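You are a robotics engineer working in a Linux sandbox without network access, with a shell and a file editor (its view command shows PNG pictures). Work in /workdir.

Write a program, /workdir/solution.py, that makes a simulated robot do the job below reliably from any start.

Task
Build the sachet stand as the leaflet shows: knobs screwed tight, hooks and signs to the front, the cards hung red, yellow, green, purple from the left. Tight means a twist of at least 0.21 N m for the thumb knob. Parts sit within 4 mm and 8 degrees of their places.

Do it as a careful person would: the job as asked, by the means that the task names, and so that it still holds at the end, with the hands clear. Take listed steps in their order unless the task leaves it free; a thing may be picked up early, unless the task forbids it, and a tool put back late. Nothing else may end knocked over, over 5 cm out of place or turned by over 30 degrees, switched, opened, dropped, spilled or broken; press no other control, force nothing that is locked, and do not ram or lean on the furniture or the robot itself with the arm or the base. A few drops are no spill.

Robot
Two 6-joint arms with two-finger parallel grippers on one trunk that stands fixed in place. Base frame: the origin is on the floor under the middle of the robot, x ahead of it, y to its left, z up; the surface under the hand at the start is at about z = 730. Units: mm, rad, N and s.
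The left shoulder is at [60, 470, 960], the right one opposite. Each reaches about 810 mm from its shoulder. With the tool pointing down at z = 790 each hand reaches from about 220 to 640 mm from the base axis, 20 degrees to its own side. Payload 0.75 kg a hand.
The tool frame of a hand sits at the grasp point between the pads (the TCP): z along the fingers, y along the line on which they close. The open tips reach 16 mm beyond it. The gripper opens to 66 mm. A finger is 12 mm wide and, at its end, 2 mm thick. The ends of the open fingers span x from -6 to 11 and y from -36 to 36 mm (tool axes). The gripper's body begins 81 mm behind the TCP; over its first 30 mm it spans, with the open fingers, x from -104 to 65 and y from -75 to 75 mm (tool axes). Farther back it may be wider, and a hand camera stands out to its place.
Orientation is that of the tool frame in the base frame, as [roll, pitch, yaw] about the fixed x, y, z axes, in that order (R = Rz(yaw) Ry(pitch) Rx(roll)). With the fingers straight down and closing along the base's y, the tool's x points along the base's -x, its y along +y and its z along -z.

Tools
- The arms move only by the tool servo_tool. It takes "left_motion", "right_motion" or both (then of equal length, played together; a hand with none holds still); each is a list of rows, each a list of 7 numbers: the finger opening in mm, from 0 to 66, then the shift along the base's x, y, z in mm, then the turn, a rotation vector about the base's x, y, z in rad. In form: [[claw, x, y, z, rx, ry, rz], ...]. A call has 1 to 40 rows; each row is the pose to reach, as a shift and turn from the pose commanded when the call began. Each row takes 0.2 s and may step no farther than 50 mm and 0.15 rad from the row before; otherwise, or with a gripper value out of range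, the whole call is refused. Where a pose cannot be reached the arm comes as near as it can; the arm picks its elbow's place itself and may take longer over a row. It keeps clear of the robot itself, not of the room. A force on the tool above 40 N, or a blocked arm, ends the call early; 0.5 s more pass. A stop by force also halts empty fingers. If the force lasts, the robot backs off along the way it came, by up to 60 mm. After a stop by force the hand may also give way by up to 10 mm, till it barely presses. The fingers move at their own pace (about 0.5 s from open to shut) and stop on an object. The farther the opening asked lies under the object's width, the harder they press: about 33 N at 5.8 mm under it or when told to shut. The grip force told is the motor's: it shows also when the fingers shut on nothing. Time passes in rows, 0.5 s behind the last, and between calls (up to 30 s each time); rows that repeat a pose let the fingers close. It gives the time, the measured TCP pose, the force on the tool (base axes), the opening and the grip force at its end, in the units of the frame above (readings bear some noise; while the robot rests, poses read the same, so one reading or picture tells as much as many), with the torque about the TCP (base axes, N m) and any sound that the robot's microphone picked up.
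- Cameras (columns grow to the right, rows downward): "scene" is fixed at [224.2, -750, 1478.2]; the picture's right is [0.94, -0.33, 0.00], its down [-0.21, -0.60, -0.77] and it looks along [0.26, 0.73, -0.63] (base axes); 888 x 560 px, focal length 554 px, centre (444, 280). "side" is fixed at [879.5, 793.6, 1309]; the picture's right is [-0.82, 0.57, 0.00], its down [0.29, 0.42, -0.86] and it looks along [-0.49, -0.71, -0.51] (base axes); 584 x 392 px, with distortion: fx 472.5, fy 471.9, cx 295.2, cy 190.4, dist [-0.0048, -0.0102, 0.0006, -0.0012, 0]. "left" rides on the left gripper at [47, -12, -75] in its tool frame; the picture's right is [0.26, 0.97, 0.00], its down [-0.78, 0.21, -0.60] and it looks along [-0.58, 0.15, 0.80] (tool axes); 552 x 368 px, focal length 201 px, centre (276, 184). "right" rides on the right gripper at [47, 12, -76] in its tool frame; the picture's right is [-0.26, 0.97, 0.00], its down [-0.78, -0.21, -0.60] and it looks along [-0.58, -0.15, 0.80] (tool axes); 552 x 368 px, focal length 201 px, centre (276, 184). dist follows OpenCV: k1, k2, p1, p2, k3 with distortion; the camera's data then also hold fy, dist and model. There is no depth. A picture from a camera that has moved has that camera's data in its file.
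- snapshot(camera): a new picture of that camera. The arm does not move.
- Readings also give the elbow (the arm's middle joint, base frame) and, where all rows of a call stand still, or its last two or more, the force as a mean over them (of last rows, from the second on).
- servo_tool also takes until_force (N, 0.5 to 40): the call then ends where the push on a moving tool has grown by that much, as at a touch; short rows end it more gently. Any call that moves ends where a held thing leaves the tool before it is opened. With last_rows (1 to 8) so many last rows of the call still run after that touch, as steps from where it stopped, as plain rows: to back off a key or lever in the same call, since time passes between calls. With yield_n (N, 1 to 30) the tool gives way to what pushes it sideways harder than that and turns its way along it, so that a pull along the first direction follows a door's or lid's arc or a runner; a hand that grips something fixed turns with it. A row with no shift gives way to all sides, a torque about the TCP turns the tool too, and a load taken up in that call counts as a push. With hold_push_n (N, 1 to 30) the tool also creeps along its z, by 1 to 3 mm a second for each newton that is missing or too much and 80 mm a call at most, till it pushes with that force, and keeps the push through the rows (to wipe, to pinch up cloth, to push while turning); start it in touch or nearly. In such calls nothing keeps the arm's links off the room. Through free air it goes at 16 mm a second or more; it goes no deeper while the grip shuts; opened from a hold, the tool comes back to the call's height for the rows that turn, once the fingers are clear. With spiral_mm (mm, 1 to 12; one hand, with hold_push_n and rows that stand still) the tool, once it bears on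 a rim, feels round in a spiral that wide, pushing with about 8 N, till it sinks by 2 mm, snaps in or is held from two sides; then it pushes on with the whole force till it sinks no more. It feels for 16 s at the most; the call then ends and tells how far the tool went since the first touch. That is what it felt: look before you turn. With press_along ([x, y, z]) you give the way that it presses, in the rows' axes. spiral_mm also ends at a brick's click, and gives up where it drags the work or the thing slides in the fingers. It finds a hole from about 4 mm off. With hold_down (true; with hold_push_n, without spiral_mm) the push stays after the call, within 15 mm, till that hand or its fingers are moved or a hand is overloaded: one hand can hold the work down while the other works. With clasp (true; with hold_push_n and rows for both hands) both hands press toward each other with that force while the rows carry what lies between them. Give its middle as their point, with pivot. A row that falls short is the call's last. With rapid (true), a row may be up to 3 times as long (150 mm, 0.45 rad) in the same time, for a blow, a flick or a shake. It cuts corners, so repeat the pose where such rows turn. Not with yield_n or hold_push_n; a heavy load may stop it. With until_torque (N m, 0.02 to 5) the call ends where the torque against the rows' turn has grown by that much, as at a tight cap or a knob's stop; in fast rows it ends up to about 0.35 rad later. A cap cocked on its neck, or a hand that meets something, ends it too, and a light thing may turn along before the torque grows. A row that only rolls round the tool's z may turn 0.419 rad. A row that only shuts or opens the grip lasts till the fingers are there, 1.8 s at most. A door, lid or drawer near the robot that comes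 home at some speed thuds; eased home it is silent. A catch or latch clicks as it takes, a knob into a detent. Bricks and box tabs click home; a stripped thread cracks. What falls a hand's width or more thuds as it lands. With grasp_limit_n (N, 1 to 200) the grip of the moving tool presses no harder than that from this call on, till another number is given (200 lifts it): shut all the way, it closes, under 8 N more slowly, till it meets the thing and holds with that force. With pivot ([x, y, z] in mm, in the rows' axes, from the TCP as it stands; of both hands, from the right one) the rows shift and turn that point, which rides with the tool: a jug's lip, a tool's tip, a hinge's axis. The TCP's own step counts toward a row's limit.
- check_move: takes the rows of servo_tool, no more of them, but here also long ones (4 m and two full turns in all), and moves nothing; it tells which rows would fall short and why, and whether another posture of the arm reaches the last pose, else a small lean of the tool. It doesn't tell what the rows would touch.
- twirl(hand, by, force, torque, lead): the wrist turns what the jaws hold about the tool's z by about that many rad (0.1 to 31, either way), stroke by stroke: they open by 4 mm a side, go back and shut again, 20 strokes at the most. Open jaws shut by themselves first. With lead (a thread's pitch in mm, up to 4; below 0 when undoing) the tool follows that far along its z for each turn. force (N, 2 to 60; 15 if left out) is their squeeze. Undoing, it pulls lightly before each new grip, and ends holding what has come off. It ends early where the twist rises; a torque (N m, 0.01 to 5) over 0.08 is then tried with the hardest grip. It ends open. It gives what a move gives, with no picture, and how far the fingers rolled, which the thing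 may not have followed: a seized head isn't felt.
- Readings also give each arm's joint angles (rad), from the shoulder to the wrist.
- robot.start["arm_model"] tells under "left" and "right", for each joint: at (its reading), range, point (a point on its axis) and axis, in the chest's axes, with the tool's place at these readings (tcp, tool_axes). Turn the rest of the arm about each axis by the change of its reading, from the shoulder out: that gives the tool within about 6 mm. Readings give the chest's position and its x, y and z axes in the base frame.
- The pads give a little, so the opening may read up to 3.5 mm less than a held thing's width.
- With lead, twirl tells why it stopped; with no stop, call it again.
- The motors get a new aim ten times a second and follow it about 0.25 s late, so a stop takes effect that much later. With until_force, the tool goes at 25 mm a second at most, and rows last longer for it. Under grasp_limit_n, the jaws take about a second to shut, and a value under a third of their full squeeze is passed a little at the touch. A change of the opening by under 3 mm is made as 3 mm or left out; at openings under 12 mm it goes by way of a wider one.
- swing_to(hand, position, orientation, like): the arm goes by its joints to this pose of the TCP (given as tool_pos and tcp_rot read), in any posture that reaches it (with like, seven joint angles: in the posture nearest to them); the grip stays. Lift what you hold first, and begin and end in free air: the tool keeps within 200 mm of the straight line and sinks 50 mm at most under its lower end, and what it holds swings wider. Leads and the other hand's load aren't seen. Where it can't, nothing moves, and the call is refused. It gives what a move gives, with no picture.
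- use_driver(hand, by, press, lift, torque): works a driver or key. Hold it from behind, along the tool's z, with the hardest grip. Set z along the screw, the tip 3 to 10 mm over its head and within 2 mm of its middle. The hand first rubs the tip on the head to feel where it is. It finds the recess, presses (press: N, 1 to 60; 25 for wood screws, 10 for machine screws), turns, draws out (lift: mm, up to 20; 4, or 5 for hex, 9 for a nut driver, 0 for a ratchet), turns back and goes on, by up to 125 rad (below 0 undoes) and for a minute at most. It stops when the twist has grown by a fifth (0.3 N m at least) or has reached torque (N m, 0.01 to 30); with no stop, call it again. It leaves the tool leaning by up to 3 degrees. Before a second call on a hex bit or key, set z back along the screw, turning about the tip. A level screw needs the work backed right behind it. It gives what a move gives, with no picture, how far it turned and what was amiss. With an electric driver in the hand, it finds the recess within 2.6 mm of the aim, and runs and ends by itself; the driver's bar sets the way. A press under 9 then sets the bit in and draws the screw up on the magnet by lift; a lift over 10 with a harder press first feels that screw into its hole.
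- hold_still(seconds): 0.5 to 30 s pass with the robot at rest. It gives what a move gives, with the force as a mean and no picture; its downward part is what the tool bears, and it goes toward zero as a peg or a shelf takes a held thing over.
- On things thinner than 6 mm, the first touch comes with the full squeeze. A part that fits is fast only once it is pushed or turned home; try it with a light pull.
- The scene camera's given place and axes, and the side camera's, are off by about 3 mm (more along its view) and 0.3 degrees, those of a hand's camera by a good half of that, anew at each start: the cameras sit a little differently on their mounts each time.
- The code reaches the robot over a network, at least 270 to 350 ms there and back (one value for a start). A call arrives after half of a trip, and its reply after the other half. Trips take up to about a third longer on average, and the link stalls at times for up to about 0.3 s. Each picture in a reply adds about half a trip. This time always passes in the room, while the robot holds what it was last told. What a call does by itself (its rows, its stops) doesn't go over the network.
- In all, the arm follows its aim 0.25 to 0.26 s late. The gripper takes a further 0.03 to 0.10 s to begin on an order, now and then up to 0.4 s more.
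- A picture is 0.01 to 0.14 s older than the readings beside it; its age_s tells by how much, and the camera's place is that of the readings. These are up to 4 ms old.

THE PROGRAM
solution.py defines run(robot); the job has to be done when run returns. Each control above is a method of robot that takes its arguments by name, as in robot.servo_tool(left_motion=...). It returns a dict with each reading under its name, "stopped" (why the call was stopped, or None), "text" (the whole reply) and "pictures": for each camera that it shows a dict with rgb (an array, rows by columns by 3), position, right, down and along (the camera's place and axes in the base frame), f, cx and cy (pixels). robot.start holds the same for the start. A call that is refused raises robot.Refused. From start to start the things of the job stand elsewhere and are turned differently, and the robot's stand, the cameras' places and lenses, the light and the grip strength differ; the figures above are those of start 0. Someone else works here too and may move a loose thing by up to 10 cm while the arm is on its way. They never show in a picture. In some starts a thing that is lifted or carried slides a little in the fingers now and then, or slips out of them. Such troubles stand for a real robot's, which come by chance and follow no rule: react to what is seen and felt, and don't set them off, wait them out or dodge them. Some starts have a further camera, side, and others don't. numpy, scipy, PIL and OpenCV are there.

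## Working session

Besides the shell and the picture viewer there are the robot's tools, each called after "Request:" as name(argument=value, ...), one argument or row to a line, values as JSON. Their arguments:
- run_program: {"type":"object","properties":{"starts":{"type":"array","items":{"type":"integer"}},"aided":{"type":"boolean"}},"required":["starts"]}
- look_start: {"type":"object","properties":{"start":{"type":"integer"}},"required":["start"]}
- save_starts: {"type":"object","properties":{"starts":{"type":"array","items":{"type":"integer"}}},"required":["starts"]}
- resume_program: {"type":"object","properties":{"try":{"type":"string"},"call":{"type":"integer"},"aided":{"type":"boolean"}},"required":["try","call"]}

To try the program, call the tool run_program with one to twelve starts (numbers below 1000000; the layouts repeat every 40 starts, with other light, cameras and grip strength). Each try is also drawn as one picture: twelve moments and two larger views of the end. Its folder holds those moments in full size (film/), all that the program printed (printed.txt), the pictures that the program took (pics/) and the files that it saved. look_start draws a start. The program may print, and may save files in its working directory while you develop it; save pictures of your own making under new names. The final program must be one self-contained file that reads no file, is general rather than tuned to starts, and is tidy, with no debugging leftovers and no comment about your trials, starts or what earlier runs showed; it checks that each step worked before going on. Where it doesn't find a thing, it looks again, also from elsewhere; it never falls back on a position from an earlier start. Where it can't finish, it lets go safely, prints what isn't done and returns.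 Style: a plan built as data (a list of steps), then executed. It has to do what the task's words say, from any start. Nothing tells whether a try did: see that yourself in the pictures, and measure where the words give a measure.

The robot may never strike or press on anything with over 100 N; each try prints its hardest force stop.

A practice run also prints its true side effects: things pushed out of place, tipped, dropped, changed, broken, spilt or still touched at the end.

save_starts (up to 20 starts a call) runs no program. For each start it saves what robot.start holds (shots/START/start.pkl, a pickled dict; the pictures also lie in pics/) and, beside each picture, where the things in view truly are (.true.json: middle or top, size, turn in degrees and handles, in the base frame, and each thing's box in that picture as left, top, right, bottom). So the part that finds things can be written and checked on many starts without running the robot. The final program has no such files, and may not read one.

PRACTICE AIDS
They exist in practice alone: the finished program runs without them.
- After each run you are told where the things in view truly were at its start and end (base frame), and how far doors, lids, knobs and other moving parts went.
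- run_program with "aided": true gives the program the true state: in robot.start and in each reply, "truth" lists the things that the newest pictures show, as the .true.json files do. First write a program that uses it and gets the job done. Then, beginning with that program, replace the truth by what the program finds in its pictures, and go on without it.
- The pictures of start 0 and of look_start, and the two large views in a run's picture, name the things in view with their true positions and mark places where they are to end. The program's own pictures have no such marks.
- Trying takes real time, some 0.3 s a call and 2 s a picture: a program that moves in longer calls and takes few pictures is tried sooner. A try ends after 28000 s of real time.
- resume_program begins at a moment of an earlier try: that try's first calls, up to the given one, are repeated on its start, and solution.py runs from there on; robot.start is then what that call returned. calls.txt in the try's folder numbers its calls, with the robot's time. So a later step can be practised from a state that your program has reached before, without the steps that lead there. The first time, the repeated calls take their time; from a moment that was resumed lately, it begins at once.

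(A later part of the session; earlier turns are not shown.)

```bash
cd /workdir; cat src/i_find.py src/j_hands.py
```

```text
# ---------------------------------------------------------------- finding things

GAZE = unit([0, -0.33, 1])
VIEWS = [f"view {i}" for i in range(4)]


@dataclass
class Rest:
    """One way for a thing to lie: its turn, the height of its middle over the table, and the doubt about both."""
    attitude: np.ndarray
    height: float
    lift: float = 0.1
    tilts: tuple = (0.05, 0.05)
    yaws: tuple = (-180, 180)


LEVEL = np.eye(3)
RESTS = {
    "foot": [Rest(LEVEL, 25)],
    "left tray": [Rest(LEVEL, 21.5, yaws=(-125, -55))],
    "right tray": [Rest(LEVEL, 19, yaws=(-125, -55))],
    "bar": [Rest(LEVEL, 18, 5, (13, 2.5))],
    "knob": [Rest(LEVEL, 16, 0.3, (0.5, 0.5), (0, 45))],
    "post": [Rest(Rx(np.pi / 2), 14, 4, (2, 3))],
    "plate": [], "header": [], "card": [],
    "hook": [Rest(Rx(rad(12)), 17, 3, (6, 2)), Rest(Ry(rad(95)), 17, 5, (6, 8)), Rest(Ry(rad(-95)), 17, 5, (6, 8))]}


@dataclass(eq=False)
class Guess:
    """A pose on a parent, and its doubt in the axes of another pose; the picture is the one that it was found in."""
    parent: str
    base: np.ndarray
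    doubt: np.ndarray
    about: np.ndarray = field(default_factory=pose)
    picture: Picture = None


Outlook = namedtuple("Outlook", "cost hand pose way", defaults=(None, None, None))
cost_of = itemgetter(0)


def slants(tilts, apart):
    """Directions that lean from straight down by these degrees, all round."""
    return [Rz(rad(toward)) @ Ry(-rad(tilt)) @ -Z for tilt in tilts for toward in range(0, 360, apart)]


def kind_of(name):
    return next((word for word in name.split() if word in RESTS), name)


def middle_of(name):
    points = corners(SHAPES[name].boxes).reshape(-1, 3)
    return (points.min(0) + points.max(0)) / 2


def discrepancy(name, A, B):
    """How far apart two poses put a thing; a knob looks the same turned, and so does a post."""
    probes = corners(SHAPES[name].boxes[:1])[0] if kind_of(name) != "hook" else WIRE
    probes = probes * (Z if kind_of(name) in ("knob", "post") else 1)
    return norm(apply(A, probes) - apply(B, probes), axis=1).max()


def sweep(picture, eye, name, rest, centre, reach):
    """Scores a thing's colours and edges against a picture at every place and yaw of a patch of table; gives the best."""
    shape, middle, back = SHAPES[name], middle_of(name), inv(eye)
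    size = norm(corners(shape.boxes)[..., :2] - middle[:2], axis=2).max()
    step = float(np.clip(size / 25 + 1.2, 2.5, 9))
    grid = np.stack(np.meshgrid(*(np.arange(-r, r + 1, step) for r in np.broadcast_to(reach, 2)), [0]), -1).reshape(-1, 3)
    shifts, centre = (grid @ back[:3, :3].T).astype(np.float32), np.r_[centre[:2], TABLE + rest.height]
    scale = max(0.6 * step * picture.f / norm(centre - eye[:3, 3]), 1.3)
    kinds, paints = np.unique(shape.samples[:, 12].astype(int)), np.unique(shape.spots[:, 6].astype(int))
    nearness = np.exp(-0.5 * (np.arange(256) / 4 / scale) ** 2) - 0.35
    layers = [(100 * nearness).astype(np.int8)[picture.edge_distance(MATERIALS[m], b)] for m in kinds for b in range(DIRECTIONS)]
    layers += [(100 * cv2.dilate(picture.material(MATERIALS[m]), None) - 60).astype(np.int8) for m in paints]
    layers = np.pad(np.stack(layers) * (picture.blocked == 0), ((0, 0), (1, 1), (1, 1)))
    (width, height), random, found = picture.size + 2, np.random.default_rng(0), []

    def read(points, alive, layer_at):
        points = points.astype(np.float32) + shifts[alive, None]
        u, v = (points[..., k] / np.maximum(points[..., 2], 10) for k in (0, 1))
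        column = np.clip(u * picture.f + picture.centre[0] + 1.5, 0, width - 1).astype(np.int32)
        row = np.clip(v * picture.f + picture.centre[1] + 1.5, 0, height - 1).astype(np.int32)
        return layers.ravel()[(layer_at(u, v) * height + row) * width + column] / 100

    for yaw in np.arange(*rad(rest.yaws), 1.4 * step / size):
        R = Rz(yaw) @ rest.attitude
        T = pose(centre - R @ middle, R)
        C, alive, scores = back @ T, np.arange(len(grid)), np.zeros(len(grid))
        spots, s = shape.turned_to(inv(C)[:3, 3]), facing(picture, name, shape, C)
        if len(spots):
            scores += 0.6 * read(apply(C, spots[:, :3]), alive, lambda u, v: len(kinds) * DIRECTIONS + np.searchsorted(paints, spots[:, 6])).mean(1)
            alive = np.flatnonzero(scores > min(scores.max() - 0.2, np.percentile(scores, 97)))
        s = s.only(~hidden(inv(C)[:3, 3], s.points, shape.solids))
        s = s.only(random.permutation(len(s.points))[:130])
        weights = s.weights * np.where(s.outline, 1, 0.4)
        for some in (slice(20), slice(20, None)):
            t = (s.tangents[some] @ C[:3, :3].T * s.sides[some, None]).astype(np.float32).T
            first = np.searchsorted(kinds, s.materials[some]) * DIRECTIONS
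            bins = lambda u, v: (np.arctan2(u * t[2] - t[0], t[1] - v * t[2]) * DIRECTIONS / 2 / np.pi + DIRECTIONS + 0.5).astype(np.int32)
            scores[alive] += read(apply(C, s.points[some]), alive, lambda u, v: first + bins(u, v) % DIRECTIONS) @ weights[some] / weights.sum()
            alive = alive[np.argsort(-scores[alive])[:len(alive) // 6 + 60]]
        found += [(scores[i], shifted(T, grid[i])) for i in alive[:40]]
    return found, step, size


class Finding(Cell):
    refound, witness = None, ()

    def park(self, hand):
        """Takes a hand out of the other's way."""
        T = leaning((260, -400 * SIDE[hand], 1060))
        if norm(self.arms[hand].true_pose()[:3, 3] - T[:3, 3]) > 60:
            self.travel(hand, T)

    def strain(self, hand, T, gap, obstacles):
        """How ill a tool pose suits an arm; infinite where the arm cannot take it. The fingertips may come close."""
        arm = self.arms[hand]
        q = arm.solve(T)
        if joint_room(q) < 0.02 or q[2] < 0.42:
            return np.inf
        room = separation(arm.boxes(q, gap), obstacles)
        room[:2 * len(FINGER)] += np.tile([4, 2, 0, 0, 0], 2)
        if room.min() < 3:
            return np.inf
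        cramped = 40 * max(0.3 - joint_room(q), 0) + 300 * max(0.06 - joint_room(q), 0) + 25 * max(0.95 - q[2], 0) + 10 * max(0.45 - q[4], 0)
        return cramped + 0.6 * max(14 - room[len(FINGER) * 2:].min(), 0) + 0.4 * max(8 - room.min(), 0)

    def outlooks(self, hand, point, distance, way, cost):
        """The tool poses at which a hand's camera looks that way at a point, each with its cost."""
        arm, mount = self.arms[hand], self.estimate.frames[hand].base
        level = Rotation.align_vectors([way], [mount[:3, :3] @ GAZE])[0].as_matrix()
        for roll in rad(np.arange(0, 360, 30)):
            R = turn(roll * way) @ level
            T = pose(point - distance * way - R @ mount[:3, 3], R)
            q = arm.solve(T)
            if joint_room(q) > 0.1:
                yield Outlook(cost + 3 * np.abs(q - arm.q).max(), hand, T, way)

    def easiest(self, outlooks, obstacles):
        """The outlook that costs least with its strain, among those that keep well clear of each hand's obstacles."""
        best = Outlook(np.inf)
        for cost, hand, T, way in sorted(outlooks, key=cost_of):
            arm = self.arms[hand]
            if cost < best.cost and self.clearance(hand, [arm.solve(T)], obstacles[hand])[0] > 35:
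                best = min(best, Outlook(cost + self.strain(hand, T, arm.gap, obstacles[hand]), hand, T, way), key=cost_of)
        return best

    def vantage(self, point, distance, used, hands, wish):
        """Takes a hand's camera to where it sees a point from a direction not yet used."""
        outlooks = []
        for way in (-Z, *slants((18, 35, 50), 45)):
            cost = 0.3 * angle_between(way, wish) + sum(max(40 - angle_between(way, other), 0) for other in used)
            outlooks += [outlook for hand in hands for outlook in self.outlooks(hand, point, distance, way, cost)]
        best = self.easiest(outlooks, {hand: self.obstacles(hand, [OTHER[hand]]) for hand in hands})
        if not best.hand:
            raise Trouble("no camera gets a view there")
        self.park(OTHER[best.hand])
        self.travel(best.hand, best.pose)
        return best

    def keep(self, picture):
        """Holds on to a picture for later searches; a hand's picture gets a frame of its own, where its camera was."""
        if picture.name in HANDS:
            names = [view.name for view in self.views if view.name not in self.grey]
            name = next((n for n in VIEWS if n not in names), None) or names[0]
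            self.estimate.put(name, picture.name, np.eye(4), np.zeros(6))
            self.estimate.attach(name, None)
            picture.name = name
        self.views = [view for view in self.views if view.name != picture.name] + [picture]
        self.look(picture.name, self.things(), picture)

    def view(self, point, distance, used=(), hands=HANDS, wish=-Z):
        outlook = self.vantage(point, distance, used, hands, wish)
        self.keep(self.snap(outlook.hand))
        return outlook.way

    def look_afresh(self):
        self.views = []
        for camera in sorted(set(self.grey) - set(HANDS)):
            self.keep(self.snap(camera))

    def lineage(self, name):
        """A thing and what it rests on, from the table up."""
        parent = self.estimate.frames[name].parent
        return (self.lineage(parent) if parent in SHAPES else []) + [name]

    def surroundings(self, name):
        return np.concatenate([TRUNK, *(placed(self.pose(n), SHAPES[n].boxes) for n in self.things() if name not in self.lineage(n))])

    def guesses(self, picture, name, centre, reach):
        """The likeliest few poses of a thing that differ from each other and leave room for the other things."""
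        others, middle, found, out = self.surroundings(name), middle_of(name), [], []
        for rest in RESTS[kind_of(name)]:
            poses, step, size = sweep(picture, self.pose(picture.name), name, rest, centre, reach)
            doubt, about = np.r_[0.6 * step, 0.6 * step, rest.lift, rad(rest.tilts), step / size], pose(middle, rest.attitude.T)
            found += [(score, Guess(None, T, doubt, about, picture), 3 * step, step + rest.lift) for score, T in poses]
        for score, guess, apart, overlap in sorted(found, key=lambda f: -f[0])[:400]:
            if len(out) < 4 and score > 0.05 and all(discrepancy(name, guess.base, other.base) > apart for other in out):
                if separation(placed(guess.base, SHAPES[name].boxes), others).min() > -2 - overlap:
                    out.append(guess)
        return out

    def evidence(self, picture, name, fit):
        """How well a picture bears a thing out by its edges and colours: above zero for it, below against it."""
        colours = self.estimate.likeness(picture, name, fit.step)
        weight = min(len(colours), 8)
        share = (12 * fit.support[name] + weight * colours.sum() / max(len(colours), 1)) / (12 + weight)
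        return (share - 0.6) * np.sqrt(fit.counts[name])

    def judge(self, name, guess):
        """Takes a guess for true and fits it to the kept pictures; gives what each of them says to it."""
        estimate, verdicts = self.estimate, []
        estimate.put(name, guess.parent, guess.base, np.zeros(6), SHAPES[name])
        estimate.loosen(name, guess.doubt, guess.about)
        if guess.picture in self.views:
            estimate.ride(name, guess.picture.name)
        for picture in sorted(self.views[::-1], key=lambda view: view is not guess.picture):
            fit = estimate.fit(picture, [name])
            verdicts.append(self.evidence(picture, name, fit) * (0.6 if picture.name in self.grey else 1))
            if verdicts[-1] > 0:
                estimate.accept(fit)
            elif sum(verdicts) < -1:
                break
        return np.array(verdicts)

    def decide(self, name, guesses, enough):
        """Keeps the guess that two pictures bear out better than any rival. Gives the best guess's pose, and if it was kept."""
        estimate, trials = self.estimate, []
        if name not in estimate.frames:
            estimate.put(name, None, np.eye(4), np.zeros(6), SHAPES[name])
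            estimate.frames[name].shown = False
        before = estimate.save()
        for guess in list(guesses):
            verdicts = self.judge(name, guess)
            if not guess.parent and separation(placed(self.pose(name), SHAPES[name].boxes), self.surroundings(name)).min() < -6:
                verdicts = np.array([-2.0])
            trials.append((verdicts.sum() + 1.5 * bool(guess.parent), (verdicts > 0.3).sum(), self.pose(name), estimate.save()))
            estimate.restore(before)
            if verdicts.sum() < -1:
                guesses.remove(guess)
        merit, witnesses, T, after = max(trials, key=lambda trial: trial[0], default=(0, 0, None, None))
        rivals = [m for m, _, U, _ in trials if 9 < discrepancy(name, T, U)
                  and separation(placed(T, SHAPES[name].boxes), placed(U, SHAPES[name].boxes)).min() < 0]
        kept = merit > enough and witnesses > (enough > 2) and merit - max(rivals, default=0) > enough / 4
        if kept:
            estimate.restore(after)
        return (T if merit > 1 else None), kept

    def locate(self, name, centre, reach, seats=()):
        """Finds a thing in one of some seats or anywhere in a patch of table, looking from elsewhere as long as in doubt."""
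        guesses, searched, used = list(seats), [], []
        size = np.ptp(corners(SHAPES[name].boxes).reshape(-1, 3), axis=0).max()
        for attempt in range(6):
            best, kept = self.decide(name, guesses, 3.5) if attempt == 0 and seats else (None, False)
            if not kept:
                for view in self.views[::-1]:
                    if view not in searched and (size > 250 or view.name not in self.grey) and len(guesses) < 10:
                        guesses += self.guesses(view, name, centre, reach)
                        searched.append(view)
                best, kept = self.decide(name, guesses, 3.5 if attempt < 4 else 2)
            if kept:
                return
            aim = np.r_[centre[:2] + 0.5 * np.multiply(reach, ring(0, 0, attempt > 0, 3)[attempt % 3]), TABLE]
            aim = aim if best is None else apply(best, middle_of(name))
            used.append(self.view(aim, 240 + 0.5 * size if best is not None else 400, used, self.free_hands()))
        raise Trouble(f"the {name} is not to be seen")

    def free_hands(self):
        return [hand for hand in HANDS if not self.arms[hand].held]

    def suspect(self, pictures, name, doubt, about, margin=0.11):
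        """Adds much doubt about a thing where it then fits the pictures clearly better, as it does when it has shifted."""
        estimate, before, merits = self.estimate, self.estimate.save(), []
        for share in (0, 1):
            estimate.loosen(name, share * np.array(doubt), about)
            fits = []
            for picture in pictures:
                fits.append(estimate.fit(picture, [name], 1 + 2 * share))
                if fits[-1].merit > 0.51:
                    estimate.accept(fits[-1])
            merits.append(np.average([fit.merit for fit in fits], weights=[np.sqrt(fit.counts[name] + 0.01) for fit in fits]))
            estimate.restore(before)
        moved = merits[1] > max(merits[0] + margin, 0.55)
        estimate.loosen(name, moved * np.array(doubt), about)
        return moved

    def roll_call(self, picture):
        """Makes sure that a picture does not show a tray or the foot to have been moved."""
        estimate = self.estimate
        for name in sorted(set(BASES) & set(self.things()) - {self.refound}):
            here, before = estimate.fit(picture, [name]), estimate.save()
            if here.counts[name] < 30 or here.merit > 0.68:
                continue
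            for guess in self.guesses(picture, name, apply(self.pose(name), middle_of(name)), 115):
                estimate.put(name, None, guess.base, np.zeros(6))
                estimate.loosen(name, guess.doubt, guess.about)
                there = estimate.fit(picture, [name])
                estimate.restore(before)
                if there.counts[name] >= 30 and there.merit > max(here.merit + 0.15, 0.68):
                    raise Lost(name, "has been moved")

    def borne_out(self, name, pictures):
        return sum(self.evidence(picture, name, self.estimate.fit(picture, [name])) for picture in pictures)

    def verify(self, hand, name, marks, doubt):
        """Looks at a thing among its neighbours and makes sure that it is there."""
        pictures, T = [self.snap(camera) for camera in (hand, *self.witness)], self.pose(name)
        self.roll_call(pictures[0])
        self.suspect(pictures, name, doubt, pose(middle_of(name), T[:3, :3].T))
        for picture in pictures:
            self.look(picture.name, marks, picture)
        if self.borne_out(name, pictures) < -1.2 and name != self.refound:
            raise Lost(name)
        self.refound = None
        return pictures

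    def settle_on_trays(self):
        """Loose parts that lie on a tray ride with it."""
        for tray, name in product(TRAYS, set(self.things()) - set(BASES)):
            point = apply(self.estimate.relative(name, tray), middle_of(name)) - SHAPES[tray].boxes[0, 0]
            if not self.estimate.frames[name].parent and np.all(np.abs(point[:2]) < SHAPES[tray].boxes[0, 4, :2]):
                self.estimate.attach(name, tray)

    def refind(self, name):
        """Looks afresh for a thing, and for what it lay on, around the place where it was last known."""
        self.view(apply(self.pose(name), middle_of(name)), 340, (), self.free_hands())
        for thing in self.lineage(name):
            frame = self.estimate.frames[thing]
            seat = Guess(frame.parent, frame.base, spread(12, 0.05, 0.1, 4) if thing in BASES else spread(2, 1, 1, 2))
            self.locate(thing, apply(self.pose(thing), middle_of(thing)), 150, [seat])
        self.settle_on_trays()
        self.refound = name


# ---------------------------------------------------------------- the first look round

POST_RACK = [Guess("left tray", pose((x, 0, 8)), spread(0.4, 0.5, 0.1, 1)) for x in (-35, 35)]
HOOK_RACK = [Guess("left tray", pose((-30 + 48 * i, -155, 22), Rx(rad(3))), spread(0.4, 1.5, 0.4, 2)) for i in range(4)]
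CARD_RACK = [Guess("right tray", pose((x, 125, 8)), spread(0.5, 1, 0.1, 1)) for x in (-96, -32, 32, 96)]
SIGN_RACKS = {name: [Guess("right tray", pose((0, y, 8)), spread(0.4, 1, 0.1, 0.4))] for name, y in (("plate", -90), ("header", 0))}
TABLE_TOP = boxes_from([((150, 1200), (-1500, 1500), (TABLE - 60, TABLE))])
UNSEEN = boxes_from([((230, 1200), (-1500, 1500), (TABLE, 965)), ((560, 1200), (-1500, 1500), (TABLE, 1040))])
BASES = {"right tray": ((450, -380), (170, 230)), "left tray": ((450, 280), (170, 230)), "foot": ((450, -50), (210, 260))}


class Survey(Finding):
    def spot_on(self, name, x, y):
        return apply(self.pose(name), (x, y, 8))

    def forget(self, names):
        for name in set(names) & set(self.things()):
            self.estimate.frames[name].shown = False

    def find_bases(self):
        """Finds the trays and the foot, then the table's edge."""
        for hand in HANDS if self.things() else ():
            self.park(hand)
        self.forget(BASES)
        self.fixed = np.concatenate([TABLE_TOP, UNSEEN])
        self.look_afresh()
        for name, (centre, reach) in BASES.items():
            self.decide(name, [g for view in self.views for g in self.guesses(view, name, np.array(centre), reach)], 1.5)
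        for hand, arm in self.arms.items():
            self.slide(hand, shifted(arm.true_pose(), (1065 - arm.true_pose()[2, 3]) * Z), 30)
        for (name, (centre, reach)), hands in zip(BASES.items(), (["right"], ["left"], HANDS)):
            known = name in self.things()
            self.view(apply(self.pose(name), middle_of(name)) if known else np.r_[centre, TABLE], 420, (), hands)
            self.locate(name, np.array(centre), reach, [Guess(None, self.pose(name), spread(12, 0.05, 0.1, 2))] if known else [])
        self.find_edge()

    def find_edge(self):
        """Finds where the table ends before the trays, and keeps the arms from the leaflet and the rest of the table."""
        trays = np.array([corners(placed(self.pose(n), SHAPES[n].boxes[:1]))[0] for n in TRAYS])
        front, back, middle = trays[..., 0].min(), trays[..., 0].max(), trays[..., 1].mean()
        guesses = [Guess(None, pose((front - d, middle, TABLE)), [9, 0, 0.3, 0, 0, 0.01]) for d in (20, 45, 70)]
        before, trials = self.estimate.save(), []
        for guess in guesses:
            trials.append((self.judge("edge", guess).sum(), self.pose("edge")[0, 3]))
            self.estimate.restore(before)
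        merit, edge = max(trials)
        self.edge = min(edge, front - 10) if merit > 2 else front - 15
        self.fixed = np.concatenate([TABLE_TOP, boxes_from([
            ((back + 40, 1200), (middle - 280, middle + 280), (TABLE, 1020)), ((back + 170, 1200), (-1500, 1500), (TABLE, 1500)),
            ((edge, 1200), (-1500, trays[..., 1].min() - 70), (TABLE, 930)), ((edge, 1200), (trays[..., 1].max() + 260, 1500), (TABLE, 1100))])])

    def survey_right_tray(self):
        centre = self.spot_on("right tray", 0, 20)
        self.view(self.spot_on("right tray", 0, 90) + 60 * Z, 300, (), ["right"], X - Z)
        self.roll_call(self.views[-1])
        self.forget([*SIGN_RACKS, *(colour + " card" for colour in COLOURS)])
        for name, seats in SIGN_RACKS.items():
            self.locate(name, centre, 200, seats)
        for colour in COLOURS:
            self.locate(colour + " card", centre, 200, CARD_RACK)
        self.unsurveyed.discard("right tray")
        self.settle_on_trays()

    def survey_left_tray(self):
        way = self.view(self.spot_on("left tray", 30, -130), 300, (), ["left"])
        self.view(self.spot_on("left tray", -30, -130), 320, [way], ["left"])
        self.roll_call(self.views[-1])
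        self.forget(name for name in SHAPES if kind_of(name) in ("post", "hook", "knob", "bar"))
        for i, seat in enumerate(POST_RACK, 1):
            self.locate(f"post {i}", self.spot_on("left tray", 0, -60), 200, [seat])
        loose = [i for i, seat in enumerate(HOOK_RACK, 1) if not self.decide(f"hook {i}", [seat], 3.5)[1]]
        for i in (1, 2):
            self.locate(f"knob {i}", self.spot_on("left tray", 90, -30), 120)
        self.locate("bar", self.spot_on("left tray", -70, -110), (190, 120))
        for i in loose:
            self.locate(f"hook {i}", apply(self.pose("left tray") @ HOOK_RACK[i - 1].base, middle_of("hook 1")), 120, [HOOK_RACK[i - 1]])
        self.unsurveyed.discard("left tray")
        self.settle_on_trays()


# ---------------------------------------------------------------- taking hold and letting go

PAD, STANDOFF = np.array([2.5, 0, 5.0]), 27.0


def grip_at(point, closing, approach):
    """The tool's pose in a thing's frame, with the middle of the pads at that point."""
    y, z = unit(closing), unit(approach)
    R = np.c_[np.cross(y, z), y, z]
    return pose(point - R @ PAD, R)


def backed(T, distance):
    return T @ pose((0, 0, -distance))


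class Hands(Survey):
    def near(self, name, radius=260):
        """The things around one thing, itself first."""
        middle = self.pose(name)[:3, 3]
        return [name] + [n for n in self.things() if n != name and norm(self.pose(n)[:2, 3] - middle[:2]) < radius]

    def standing_off(self, hand, name, T, distance):
        """Readings up to that far back from a tool pose, as the arm's length and the room allow."""
        arm, obstacles = self.arms[hand], self.obstacles(hand, [name, OTHER[hand]])
        for far in np.arange(distance, STANDOFF, -9):
            q = arm.solve(within_reach(hand, backed(T, far)))
            if joint_room(q) > 0.02 and self.clearance(hand, [q], obstacles, arm.opening)[0] > 6:
                return q
        return arm.solve(backed(T, STANDOFF))

    def reach_for(self, hand, name, grip, opening):
        """Brings the open fingers round a thing."""
        arm = self.arms[hand]
        arm.opening = opening
        self.travel(hand, arm.pose_at(self.standing_off(hand, name, self.pose(name) @ grip, 2 * STANDOFF)))
        self.verify(hand, name, self.near(name), spread(10, 2, 1, 6))
        self.slide(hand, backed(self.pose(name) @ grip, STANDOFF))
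        self.look(hand, self.near(name))
        self.settle(hand, backed(self.pose(name) @ grip, STANDOFF), tolerance(2, 5, 2, axis=arm.true_pose()[:3, 2]), PAD, 2)
        self.slide(hand, self.pose(name) @ grip, 8)
        if self.settle(hand, self.pose(name) @ grip, tolerance(1.3, 1.5, 2, axis=arm.true_pose()[:3, 2]), PAD, 3) > 4:
            raise Lost(name, "keeps the fingers off")

    def back_off(self, hand, name):
        """Draws the open fingers straight back from a thing, and then a little farther."""
        start = self.arms[hand].true_pose()
        path = self.line(hand, backed(start, STANDOFF), 9)
        self.follow(hand, path + list(np.linspace(path[-1], self.standing_off(hand, name, start, 1.8 * STANDOFF), 3)[1:]))

    def take(self, hand, name, grip):
        """Closes the fingers on a thing; from then on it rides with the tool, flat between the pads."""
        arm, estimate = self.arms[hand], self.estimate
        self.reach_for(hand, name, grip.skew @ grip.pose, grip.opening)
        if not max(grip.width - 3.6, 0.4 * grip.width) < self.fingers(hand, 0) < grip.width + 2.5:
            raise Lost(name, "is not between the fingers")
        estimate.frames[name].base = estimate.frames[name].base @ grip.skew
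        estimate.attach(name, arm.tool)
        arm.held, arm.grasp = name, arm.gap
        self.align_with_pads(hand, grip.pose)

    def align_with_pads(self, hand, grip):
        arm, estimate = self.arms[hand], self.estimate
        name, pads = arm.held, pose(PAD)
        estimate.loosen(name, [0.5, 3, 0.5, rad(5), rad(1.2), rad(5)], grip @ pads)
        for _ in range(2):
            off = inv(pads) @ estimate.relative(name, arm.tool) @ grip @ pads
            A = np.zeros((6, len(estimate.P)))
            A[:, estimate.frames[name].columns] = adjoint(inv(grip @ pads))
            estimate.observe(A[1::2], -np.r_[off[:3, 3], rotvec(off[:3, :3])][1::2], [0.25, rad(0.7), rad(0.7)])

    def tool_for(self, hand, T):
        """The tool's pose at which the held thing has this pose."""
        arm = self.arms[hand]
        return T @ inv(self.estimate.relative(arm.held, arm.tool))
```

```bash
cd /workdir; cat src/k_foot.py src/l_seat.py
```

```text
# ---------------------------------------------------------------- bringing the foot within reach

GYRATION, STRIDE, SOCKET_GRIP = 155.0, 25.0, 30.0
LEANS = np.array([[0, 0], [1, 0], [-1, 0], [0, 1], [0, -1]]) * np.sin(rad(30))
HOLDS = [(hand, np.array(socket, float), lean) for hand in HANDS for socket in SOCKETS for lean in LEANS]


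def turned(vectors, yaw):
    c, s = np.cos(yaw), np.sin(yaw)
    return np.stack([c * vectors[..., 0] - s * vectors[..., 1], s * vectors[..., 0] + c * vectors[..., 1]], -1)


def dragged(states, sockets, shifts):
    """Where the foot (x, y, yaw) gets to when one of its sockets is pulled over the table like a pin."""
    lever = turned(sockets, states[:, 2])
    swing = (lever[:, 0] * shifts[:, 1] - lever[:, 1] * shifts[:, 0]) / (GYRATION ** 2 + (lever ** 2).sum(1))
    return np.c_[states[:, :2] + lever + shifts - turned(lever, swing), wrap(states[:, 2] + swing)]


def half_depth(states):
    """How far the foot reaches from its middle along the base's x."""
    return 152 * np.abs(np.cos(states[..., 2])) + 62 * np.abs(np.sin(states[..., 2]))


def room_on_table(states, outlines):
    """The distance from the foot to the nearest of some rectangles, each given by its four corners."""
    own = states[:, None, :2] + turned(rectangle(0, 0, 304, 124)[None], states[:, None, 2])
    room = np.full(len(states), np.inf)
    for outline in outlines:
        sides = np.broadcast_to(unit(np.diff(outline[:3], axis=0)), (len(states), 2, 2))
        axes = np.concatenate([sides, unit(np.diff(own[:, :3], axis=1))], 1).transpose(0, 2, 1)
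        a, b = own @ axes, outline @ axes
        room = np.minimum(room, np.maximum(a.min(1) - b.max(1), b.min(1) - a.max(1)).max(1))
    return room


def drag_plan(start, held, toll, graspable, arrived):
    """The cheapest row of (hold, foot state) to a good place; changes of grip and tight spots cost extra."""
    sockets = np.array([HOLDS[h][1] for h in range(len(HOLDS))])
    strides = STRIDE * ring(0, 0, 1, 12)
    seen = np.zeros((len(HOLDS), 90, 90, 90), bool)
    waiting = {}

    def queue(cost, states, hold, parents):
        waiting.setdefault(cost, []).append(np.c_[states, hold, parents])

    for hold in range(len(HOLDS)):
        queue(0 if hold == held else 8, start[None], [hold], [-1])
    reached, regripped = np.zeros((0, 5)), np.zeros(seen.shape[1:], bool)
    while waiting:
        cost = min(waiting)
        nodes = np.vstack(waiting.pop(cost))
        cells = np.floor(nodes[:, :3] / [15, 15, rad(4)]).astype(int) % 90
        keys, index = np.unique(np.ravel_multi_index((nodes[:, 3].astype(int), *cells.T), seen.shape), return_index=True)
        index = index[~seen.ravel()[keys]]
        index = index[graspable(nodes[index, :3], nodes[index, 3].astype(int))]
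        tolls = toll(nodes[index, :3])
        index, tolls = index[tolls >= 0], tolls[tolls >= 0]
        nodes, cells, numbers = nodes[index], cells[index], len(reached) + np.arange(len(index))
        hold = nodes[:, 3].astype(int)
        seen[(hold, *cells.T)] = True
        reached = np.vstack([reached, nodes])
        misfit = arrived(nodes[:, :3])
        if len(nodes) and misfit.min() < 1:
            path, number = [], numbers[misfit.argmin()]
            while number >= 0:
                path.insert(0, (int(reached[number, 3]), reached[number, :3]))
                number = int(reached[number, 4])
            return path
        for extra in set(tolls):
            each = np.repeat(np.flatnonzero(tolls == extra), len(strides))
            moved = dragged(nodes[each, :3], sockets[hold[each]], np.resize(strides, (len(each), 2)))
            queue(cost + 1 + extra, moved, hold[each], numbers[each])
        fresh = np.flatnonzero(~regripped[tuple(cells.T)])
        regripped[tuple(cells.T)] = True
        for other in range(len(HOLDS) if len(fresh) else 0):
            queue(cost + 8 + bool(HOLDS[other][2].any()), nodes[fresh, :3], np.full(len(fresh), other), numbers[fresh])
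    return None


class FootWork(Hands):
    def foot_state(self):
        T = self.pose("foot")
        return np.array([T[0, 3], T[1, 3], yaw_of(T)])

    def outline(self, name):
        return corners(placed(self.pose(name), SHAPES[name].boxes[:1]))[0, [0, 4, 6, 2], :2]

    def outlines(self):
        """What the foot must not run into on the table."""
        return [self.outline(n) for n in self.things() if n != "foot" and self.estimate.frames[n].parent is None]

    def awkwardness(self, states):
        """How ill a place suits the stand: it should face the robot, near the table's edge, each stud in a hand's reach."""
        studs = states[:, None, :2] + turned(np.array(SOCKETS, float)[None], states[:, None, 2])
        reach = np.min([norm(studs - shoulder(hand)[:2], axis=2) for hand in HANDS], 0).max(1)
        yaw = wrap(states[:, 2] + np.pi / 2)
        overhang = self.edge + half_depth(states) - states[:, 0]
        cost = (states[:, 0] - self.edge) + 0.4 * np.abs(states[:, 1]) + 2 * np.abs(deg(yaw)) + 4 * np.maximum(reach - 540, 0)
        hooks = np.array([self.pose(n) for n in self.things() if "hook" in n])
        room = (np.abs(studs[:, :, None] - hooks[:, :2, 3]) * [0.7, 1]).max(3) - 45 * np.abs(hooks[:, 2, 0])
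        cost += np.maximum(95 - room.min((1, 2)), 0)
        return cost + 4 * np.maximum(np.maximum(overhang, TRUNK_FRONT + 102 - states[:, 0]), 0) + 4 * np.maximum(6 - room_on_table(states, self.outlines()), 0)

    def least_awkwardness(self):
        x, y, yaw = np.meshgrid(self.edge + np.arange(64, 130, 6), np.arange(-300, 200, 5), rad(np.arange(-114, -65, 3)))
        return self.awkwardness(np.c_[x.ravel(), y.ravel(), yaw.ravel()]).min()

    def socket_grips(self, hold):
        _, socket, lean = HOLDS[hold]
        approach = np.r_[lean, -np.sqrt(1 - lean @ lean)]
        return [grip_at(np.r_[socket, SOCKET_GRIP], closing, approach) for closing in (X, -X, Y, -Y) if closing @ approach == 0]

    def plan_drag(self, enough, barred, held, nudge, overhang):
        """The foot may nudge a tray a little, and hang over the table's edge a little: any farther and it catches there."""
        start, outlines = self.foot_state(), self.outlines()
        least = min(-nudge, room_on_table(start[None], outlines)[0] - 0.5)
        front = min(start[0] - half_depth(start) - 1, self.edge - overhang)
        back = max(start[0] + half_depth(start) + 1, self.fixed[1, 0, 0] - self.fixed[1, 4, 0] - 10)
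        tall = np.array([self.pose(n)[:2, 3] for n in self.things() if "card" in n or "post" in n])
        shoulders, sockets, leans = (np.array(v) for v in zip(*[(shoulder(h), s, lean) for h, s, lean in HOLDS]))

        def toll(states):
            depth, room = half_depth(states), room_on_table(states, outlines)
            tolls = np.array([14, 5, 1, 0])[np.digitize(room, [-3, 3, 10])] + np.digitize(self.edge + depth - states[:, 0], [10, 20, 30])
            return np.where((states[:, 0] - depth > front) & (states[:, 0] + depth < back) & (room > least), tolls, -1)

        def graspable(states, hold):
            point, lean = states[:, :2] + turned(sockets[hold], states[:, 2]), turned(leans[hold], states[:, 2])
            clear = norm((point - 95 * lean)[:, None] - tall, axis=2).min(1, initial=999) > 95
            clear &= point[:, 0] > TRUNK_FRONT + 62 + 55 * norm(lean, axis=1) + 200 * np.maximum(lean[:, 0], 0)
            for bad, state in barred:
                clear &= (hold != bad) | (norm(states[:, :2] - state[:2], axis=1) + 150 * np.abs(wrap(states[:, 2] - state[2])) > 22)
            return clear & (norm(point - 205 * lean - shoulders[hold, :2], axis=1) < 580)

        return drag_plan(start, held, toll, graspable, lambda states: self.awkwardness(states) / enough)

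    def stroke(self, hand, grip, states):
        """Readings that carry a gripped socket through as many of these foot states as the arm can."""
        arm, obstacles, path = self.arms[hand], self.obstacles(hand, ["foot", OTHER[hand]]), []
        for x, y, yaw in states:
            q = arm.solve(flat(x, y, TABLE, yaw) @ grip)
            if joint_room(q) < 0.03 or path and np.abs(q - path[-1]).max() > 0.7 or self.clearance(hand, [q], obstacles, 46)[0] < 9:
                break
            path.append(q)
        return path

    def leave_socket(self, hand):
        self.rest(hand)
        self.fingers(hand, 52)
        self.back_off(hand, "foot")
        self.estimate.loosen("foot", spread(1, 0, 0, 0.5))
        self.look(hand, self.near("foot", 450))

    def bring_foot(self):
        """Drags the heavy foot by its sockets to the station, a short way at a time."""
        enough, hold, grip, barred, plan = self.least_awkwardness() + 22, None, None, [], None
        for attempt in range(60):
            now = self.foot_state()
            if not plan or len(plan) == 1 or norm(now[:2] - plan[0][1][:2]) + 150 * abs(wrap(now[2] - plan[0][1][2])) > 14:
                plan = (self.plan_drag(enough + attempt, barred, hold, 8, 30)
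                        or self.plan_drag(enough + attempt + 40, barred, hold, 18, 45))
            if plan is None:
                raise Trouble("there is no way to bring the foot within reach")
            while len(plan) > 1 and plan[0][0] != plan[1][0]:
                plan.pop(0)
            states = [now] + [state for _, state in takewhile(lambda node: node[0] == plan[0][0], plan[1:])]
            if hold is not None and (len(plan) == 1 or plan[0][0] != hold or not self.holds_on(HOLDS[hold][0], grip, states)):
                self.leave_socket(HOLDS[hold][0])
                hold = None
            if len(plan) == 1:
                return
            hand, socket, _ = HOLDS[plan[0][0]]
            if hold is None:
                grip = max(self.socket_grips(plan[0][0]), key=lambda g: self.stroke_merit(hand, g, states))
                feasible = len(self.stroke(hand, grip, states))
                if feasible < min(3, len(states)):
                    barred, plan = barred + [(plan[0][0], states[feasible])], None
                    continue
                self.park(OTHER[hand])
                self.reach_for(hand, "foot", grip, 52)
                if not 27 < self.fingers(hand, 0) < 36:
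                    raise Lost("foot", "is not between the fingers")
                hold = plan[0][0]
            count = min(6, len(self.stroke(hand, grip, states)))
            plan = plan[max(count - 1, 0):]
            if count < 2 or self.pull(hand, socket, grip, states[:count]) < 8:
                barred, plan = barred + [(hold, states[1])], None
        raise Trouble("the foot did not get within reach")

    def holds_on(self, hand, grip, states):
        """Tells whether the fingers are still low enough on the socket, and the arm can go on."""
        height = apply(self.arms[hand].true_pose(), PAD)[2] - TABLE
        return height < SOCKET_GRIP + 13 and len(self.stroke(hand, grip, states)) > 1

    def stroke_merit(self, hand, grip, states):
        path = self.stroke(hand, grip, states)
        return len(path) - 0.1 * max((abs(q[5]) for q in path), default=0)

    def pull(self, hand, socket, grip, states):
        """The foot holds the arm back, so the arm aims a little beyond; a stop by force only ends the stroke early."""
        arm, start = self.arms[hand], apply(self.arms[hand].true_pose(), PAD)
        poses = [flat(x, y, TABLE, yaw) @ grip for x, y, yaw in states]
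        poses.append(shifted(poses[-1], 9 * unit(poses[-1][:3, 3] - poses[-2][:3, 3])))
        self.urge(hand, [arm.solve(between(a, b, share)) for a, b in zip(poses, poses[1:]) for share in (0.5, 1)])
        pad = apply(arm.true_pose(), PAD)
        yaw = states[np.argmin([norm(apply(T, PAD) - pad) for T in poses[:-1]])][2]
        self.estimate.put("foot", None, flat(*(pad[:2] - turned(socket, yaw)), TABLE, yaw), spread(0.5, 0.05, 0.1))
        self.estimate.loosen("foot", spread(5, 0, 0, 6), pose((*socket, 0)))
        brushed = [tray for tray in TRAYS if room_on_table(np.array(states), [self.outline(tray)]).min() < 12]
        for tray in brushed:
            self.estimate.loosen(tray, spread(5, 0, 0, 2))
        if not 27 < arm.gap < 36:
            raise Lost("foot", "slipped out of the fingers")
        self.look(hand, ["foot", *brushed])
        picture = self.snap("scene")
        self.look("scene", ["foot", *brushed], picture)
        self.roll_call(picture)
        return norm(pad - start)


# ---------------------------------------------------------------- putting a held part into its seat

@dataclass
class Seat:
    """Where a part belongs on another, and how it finds its way in. Vectors are in the part's axes.

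    The part comes down tilted so that its leading corner enters first, a little inside the hole. It is then rubbed
    toward that corner of the hole and from side to side until it drops in.
    """
    on: str
    place: np.ndarray
    depth: float
    corner: tuple = (0, 0, 0)
    tilt: tuple = (0, 0)
    inset: tuple = (0, 0)
    slide: tuple = (0, 0)
    rub: tuple = (3, 3)
    press: float = 4.0
    force: float = 7.0
    aim: float = 0.8
    dip: float = 1.5
    toll: float = 0.0
    play: tuple = (0.5, 1.5, 0.2, 1.5)
    droop: float = 0.0
    skill: str = "insert"

    def frame(self, estimate):
        return estimate.pose(self.on) @ self.place

    def approach(self, height, tilted=1.0, inset=1.0):
        """The part's pose against its seated one, with its leading corner at that height above the rim."""
        toward = np.sign(self.corner[:2])
        R = turn(tilted * rad([-self.tilt[1] * toward[1], self.tilt[0] * toward[0], 0]))
        return pose(np.r_[-inset * toward * self.inset, self.depth + height] + self.corner - R @ self.corner, R)


CREEP = np.r_[0.6, 0.1, 0.6, rad([0.15, 1.2, 0.15])]
SLIDE = np.r_[4, 0.2, 4, rad([0.5, 7, 0.5])]
LONG_SLIDE = np.r_[8, 0.4, 8, rad([1, 7, 1])]


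class Seating(FootWork):
    misses = 0

    def presume(self, name, seat):
        """Takes a part to rest in its seat, with no more doubt than its play there."""
        T = inv(self.pose(seat.on)) @ seat.frame(self.estimate) @ pose(R=Rx(rad(seat.droop)))
        self.estimate.put(name, seat.on, T, np.zeros(6))
        self.estimate.loosen(name, spread(*seat.play), pose(seat.corner))

    def held_point(self, hand, point):
        arm = self.arms[hand]
        return apply(self.estimate.relative(arm.held, arm.tool), point)

    def offset(self, name, seat):
        """How far a part's leading corner is from its place, in the part's axes."""
        return apply(inv(seat.frame(self.estimate)) @ self.pose(name), seat.corner) - seat.corner

    def swayed(self, hand, q, point, shift):
        """Readings at which the wrist alone has moved a point of the tool sideways."""
        J = jacobian(hand, q, apply(forward(hand, q), point))[[0, 1, 5], 3:] * [[1], [1], [60]]
        return q + np.r_[0, 0, 0, np.linalg.solve(J.T @ J + 400 * np.eye(3), J.T @ np.r_[shift[:2], 0])]

    def feel_in(self, hand, seat, vigour=1.0, rounds=2.5):
        """Lands the part on the rim and rubs it about."""
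        arm, frame, point = self.arms[hand], seat.frame(self.estimate), self.held_point(hand, seat.corner)
        axes, start = frame[:3, :2], self.offset(arm.held, seat)[2] - seat.depth
        drop = lambda height: arm.solve(self.tool_for(hand, frame @ seat.approach(height)))
        path = [arm.q + drop(height) - drop(start) for height in np.linspace(start, min(start - 2, -seat.dip), 4)[1:]]
        landed = path[-1]
        path += [landed] * 2
        for share in np.linspace(0, 1, int(8 * rounds) + 1)[1:]:
            angle = 2 * np.pi * rounds * share
            shift = np.sign(seat.corner[:2]) * seat.slide * share + vigour * np.sqrt(share) * np.multiply(seat.rub, [np.cos(angle), np.sin(angle)])
            path.append(self.swayed(hand, landed, point, axes @ shift))
        path += [self.swayed(hand, landed, point, axes @ (np.sign(seat.corner[:2]) * seat.slide))] * 2
        force = np.r_[0, 0, 0, 0.4, np.linspace(0.8, 1.2, len(path) - 4)] * seat.press
        self.urge(hand, path, np.outer(force, arm.pressing(point, -Z)))

    def push_home(self, hand, seat, way, force, rock=1.5):
        """Brings the part upright over the middle of its seat, then pushes it down by that much, rocking a little."""
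        arm = self.arms[hand]
        now, sunk, count = arm.true_pose(), self.sunk(hand, seat), int(way / 3) + 1
        upright = self.tool_for(hand, seat.frame(self.estimate) @ seat.approach(-sunk, 0, 0))
        path = [arm.solve(between(now, upright, share, PAD)) for share in (0.5, 1, 1)]
        path += [arm.solve(shifted(upright, -Z * way * (i + 1) / count)) for i in range(count)]
        path += [self.swayed(hand, path[-1], PAD, shift) for shift in ring(0, 0, rock, 5)] + path[-1:]
        forces = np.r_[[0.5 * seat.press] * 3, np.linspace(seat.press, force, count), [force] * 6]
        self.urge(hand, path, np.outer(forces, arm.pressing(PAD, -Z)))

    def pads_on(self, name):
        return self.estimate.relative(self.estimate.frames[name].parent, name) @ pose(PAD)

    def call_witness(self, hand, seat):
        """Takes the idle hand's camera to where it tells most about how the held part stands to its seat."""
        arm, idle, estimate = self.arms[hand], self.arms[OTHER[hand]], self.estimate
        name, picture, point = arm.held, self.snap(hand), apply(self.pose(arm.held), seat.corner)
        seated = arm.boxes(arm.solve(self.tool_for(hand, seat.frame(estimate))), 50)
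        obstacles, names = {idle.hand: np.concatenate([self.obstacles(idle.hand), seated])}, {name, *self.near(seat.on, 200)}
        outlooks = [self.easiest([o for far in (160, 230) for o in self.outlooks(idle.hand, point, far, way, far / 20)], obstacles)
                    for way in slants((35, 55, 75), 30)]
        before, posture, options = estimate.save(), (idle.q, idle.load), []
        estimate.loosen(name, SLIDE, self.pads_on(name))
        estimate.P = prior = estimate.forecast(picture, names) + 0.05 * estimate.P
        picture.name = idle.hand
        for outlook in filter(lambda outlook: outlook.hand, outlooks):
            idle.q, estimate.P = idle.solve(outlook.pose), prior
            idle.load = gravity_load(idle.hand, idle.q)
            estimate.P = estimate.forecast(self.masked(picture), names)
            options.append((np.sqrt(np.trace(estimate.doubt(name, seat.on, seat.corner)[:3, :3])) + 0.012 * outlook.cost, outlook.pose))
        estimate.restore(before)
        (idle.q, idle.load), self.witness = posture, ()
        for _, T in sorted(options, key=cost_of)[:3]:
            with suppress(NoWay):
                self.travel(idle.hand, T)
                self.witness = (idle.hand,)
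                return

    def watch(self, hand, marks, cameras=(), carried=False):
        """Looks at the surroundings of a held part, then at the part, which may have slid in the fingers."""
        name, pads = self.arms[hand].held, self.pads_on(self.arms[hand].held)
        pictures = [self.snap(camera) for camera in (*self.witness, hand, *cameras) if camera in self.grey]
        marks = [n for n in marks if n != name]
        fits = [self.look(picture.name, marks, picture) for picture in pictures]
        shares = [fit.share for fit in fits if sum(fit.counts.values()) > 150]
        if shares and max(shares) < 0.45:
            raise Lost(marks[0])
        self.estimate.loosen(name, CREEP, pads)
        close = pictures[:len(self.witness) + 1]
        if not (carried and self.suspect(close, name, LONG_SLIDE, pads, 0.045)):
            self.suspect(close, name, SLIDE, pads)
        for picture in pictures:
            self.look(picture.name, [name], picture)
        return pictures

    def hover(self, hand, seat, height, marks, error=(0, 0)):
        """Holds the part just above the rim, as well aimed as the joints allow."""
        arm = self.arms[hand]
        for first in (True, False, False):
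            self.watch(hand, marks, ("scene", "side") * (first and not self.witness), first)
            goal = self.tool_for(hand, seat.frame(self.estimate) @ seat.approach(height) @ pose((*error, 0)))
            point, within = self.held_point(hand, seat.corner), tolerance(seat.aim, 2.5, 0.9)
            if arm.fewest_joints(goal, point, within)[1] < 1.4:
                return
            self.settle(hand, goal, within, point, 3)

    def sunk(self, hand, seat):
        return seat.depth - self.offset(self.arms[hand].held, seat)[2]

    def lift(self, hand, snug, beyond=12.0):
        """Raises the held part; while it is still snug in a seat, in short pulls, so that it does not wedge."""
        arm = self.arms[hand]
        start, last, rock, up = arm.true_pose(), -9.0, 1.0, self.pose(arm.held)[:3, 2]
        up = up if snug and angle_between(up, Z) < 6 else Z
        for _ in range(int(snug / 12) + 8):
            risen = arm.true_pose()[2, 3] - start[2, 3]
            if risen > snug - 4:
                if risen < snug + beyond - 6:
                    clear = self.line(hand, shifted(start, max(snug + 6, risen + 6) * up), 8)
                    far = arm.solve(within_reach(hand, shifted(start, max(snug + beyond, risen + 12) * up), 600))
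                    self.follow(hand, clear + [far] * bool(joint_room(far) > 0))
                return
            rock, last = (1.0 if risen > last + 3 else min(rock + 1.5, 6)), risen
            path = self.line(hand, shifted(start, (risen + (14 if rock == 1 else 8)) * up), 4)
            path += path[-1:] * 4 * (rock > 1)
            path = [self.swayed(hand, q, PAD, shift) for q, shift in zip(path, ring(0, 0, rock, len(path)))] + path[-1:]
            self.urge(hand, path, arm.pressing(PAD, (0.5 + rock) * Z))
        self.rest(hand)
        raise Trouble(f"the {arm.held} is stuck")

    def press_in(self, hand, seat):
        """Pushes a part that has found its seat all the way home; tells whether it got there."""
        slow = 0
        while slow < (3 if self.sunk(hand, seat) > 5 else 1) and self.sunk(hand, seat) > 0.5:
            before = self.sunk(hand, seat)
            way = np.clip(seat.depth - before, 1, 4 if slow else 5 if before < 4 else 8 if before < 20 else 14)
            self.push_home(hand, seat, way, seat.force, 1.5 + 1.5 * slow)
            if self.sunk(hand, seat) > seat.depth - 2.5:
                return True
            slow = slow + 1 if self.sunk(hand, seat) < before + 2.5 else 0
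        return False

    def insert(self, hand, seat):
        """Puts the held part into its seat, or lifts it out and tries again, aiming ever wider round the seat."""
        self.travel(hand, self.tool_for(hand, seat.frame(self.estimate) @ seat.approach(20)))
        self.call_witness(hand, seat)
        marks = self.near(seat.on, 200)
        for _ in range(6):
            wide = np.clip(self.misses - 1, 0, 8) ** 0.5
            self.hover(hand, seat, 5, marks, wide * np.array([np.cos(2.4 * self.misses), np.sin(2.4 * self.misses)]))
            self.feel_in(hand, seat, 1 + 0.4 * min(self.misses, 3))
            if self.press_in(hand, seat):
                self.rest(hand)
                self.watch(hand, marks)
                if self.sunk(hand, seat) > max(seat.depth - 4, 0.4 * seat.depth):
                    return
            self.misses += 1
            self.lift(hand, self.sunk(hand, seat))
        raise Trouble(f"the {self.arms[hand].held} does not go in")

    def set_down(self, hand, seat):
        """Lowers the held part onto a flat place until it bears on it."""
        arm = self.arms[hand]
        self.travel(hand, self.tool_for(hand, seat.frame(self.estimate) @ seat.approach(20)))
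        self.watch(hand, self.near(arm.held), ("scene", "side"), True)
        self.urge(hand, self.line(hand, self.tool_for(hand, seat.frame(self.estimate) @ seat.approach(-2)), 4))
        self.rest(hand)

    def sits(self, name, seat):
        return bool(np.all(np.abs(self.offset(name, seat)) < 3.5 + 2 * spread(*seat.play)[:3]))

    def let_go(self, hand, seat):
        """Leaves the held part in its seat, and sees that it sits there."""
        self.fingers(hand, min(self.arms[hand].gap + 17, 66))
        name = self.release(hand, seat.on)
        self.presume(name, seat)
        self.back_off(hand, name)
        pictures = self.verify(hand, name, self.near(name, 200), spread(4, 5))
        self.witness, self.misses = (), 0
        if not self.sits(name, seat):
            raise Trouble(f"the {name} does not sit in its place")
        self.presume(name, seat)
        for picture in pictures:
            self.look(picture.name, [name], picture)
```

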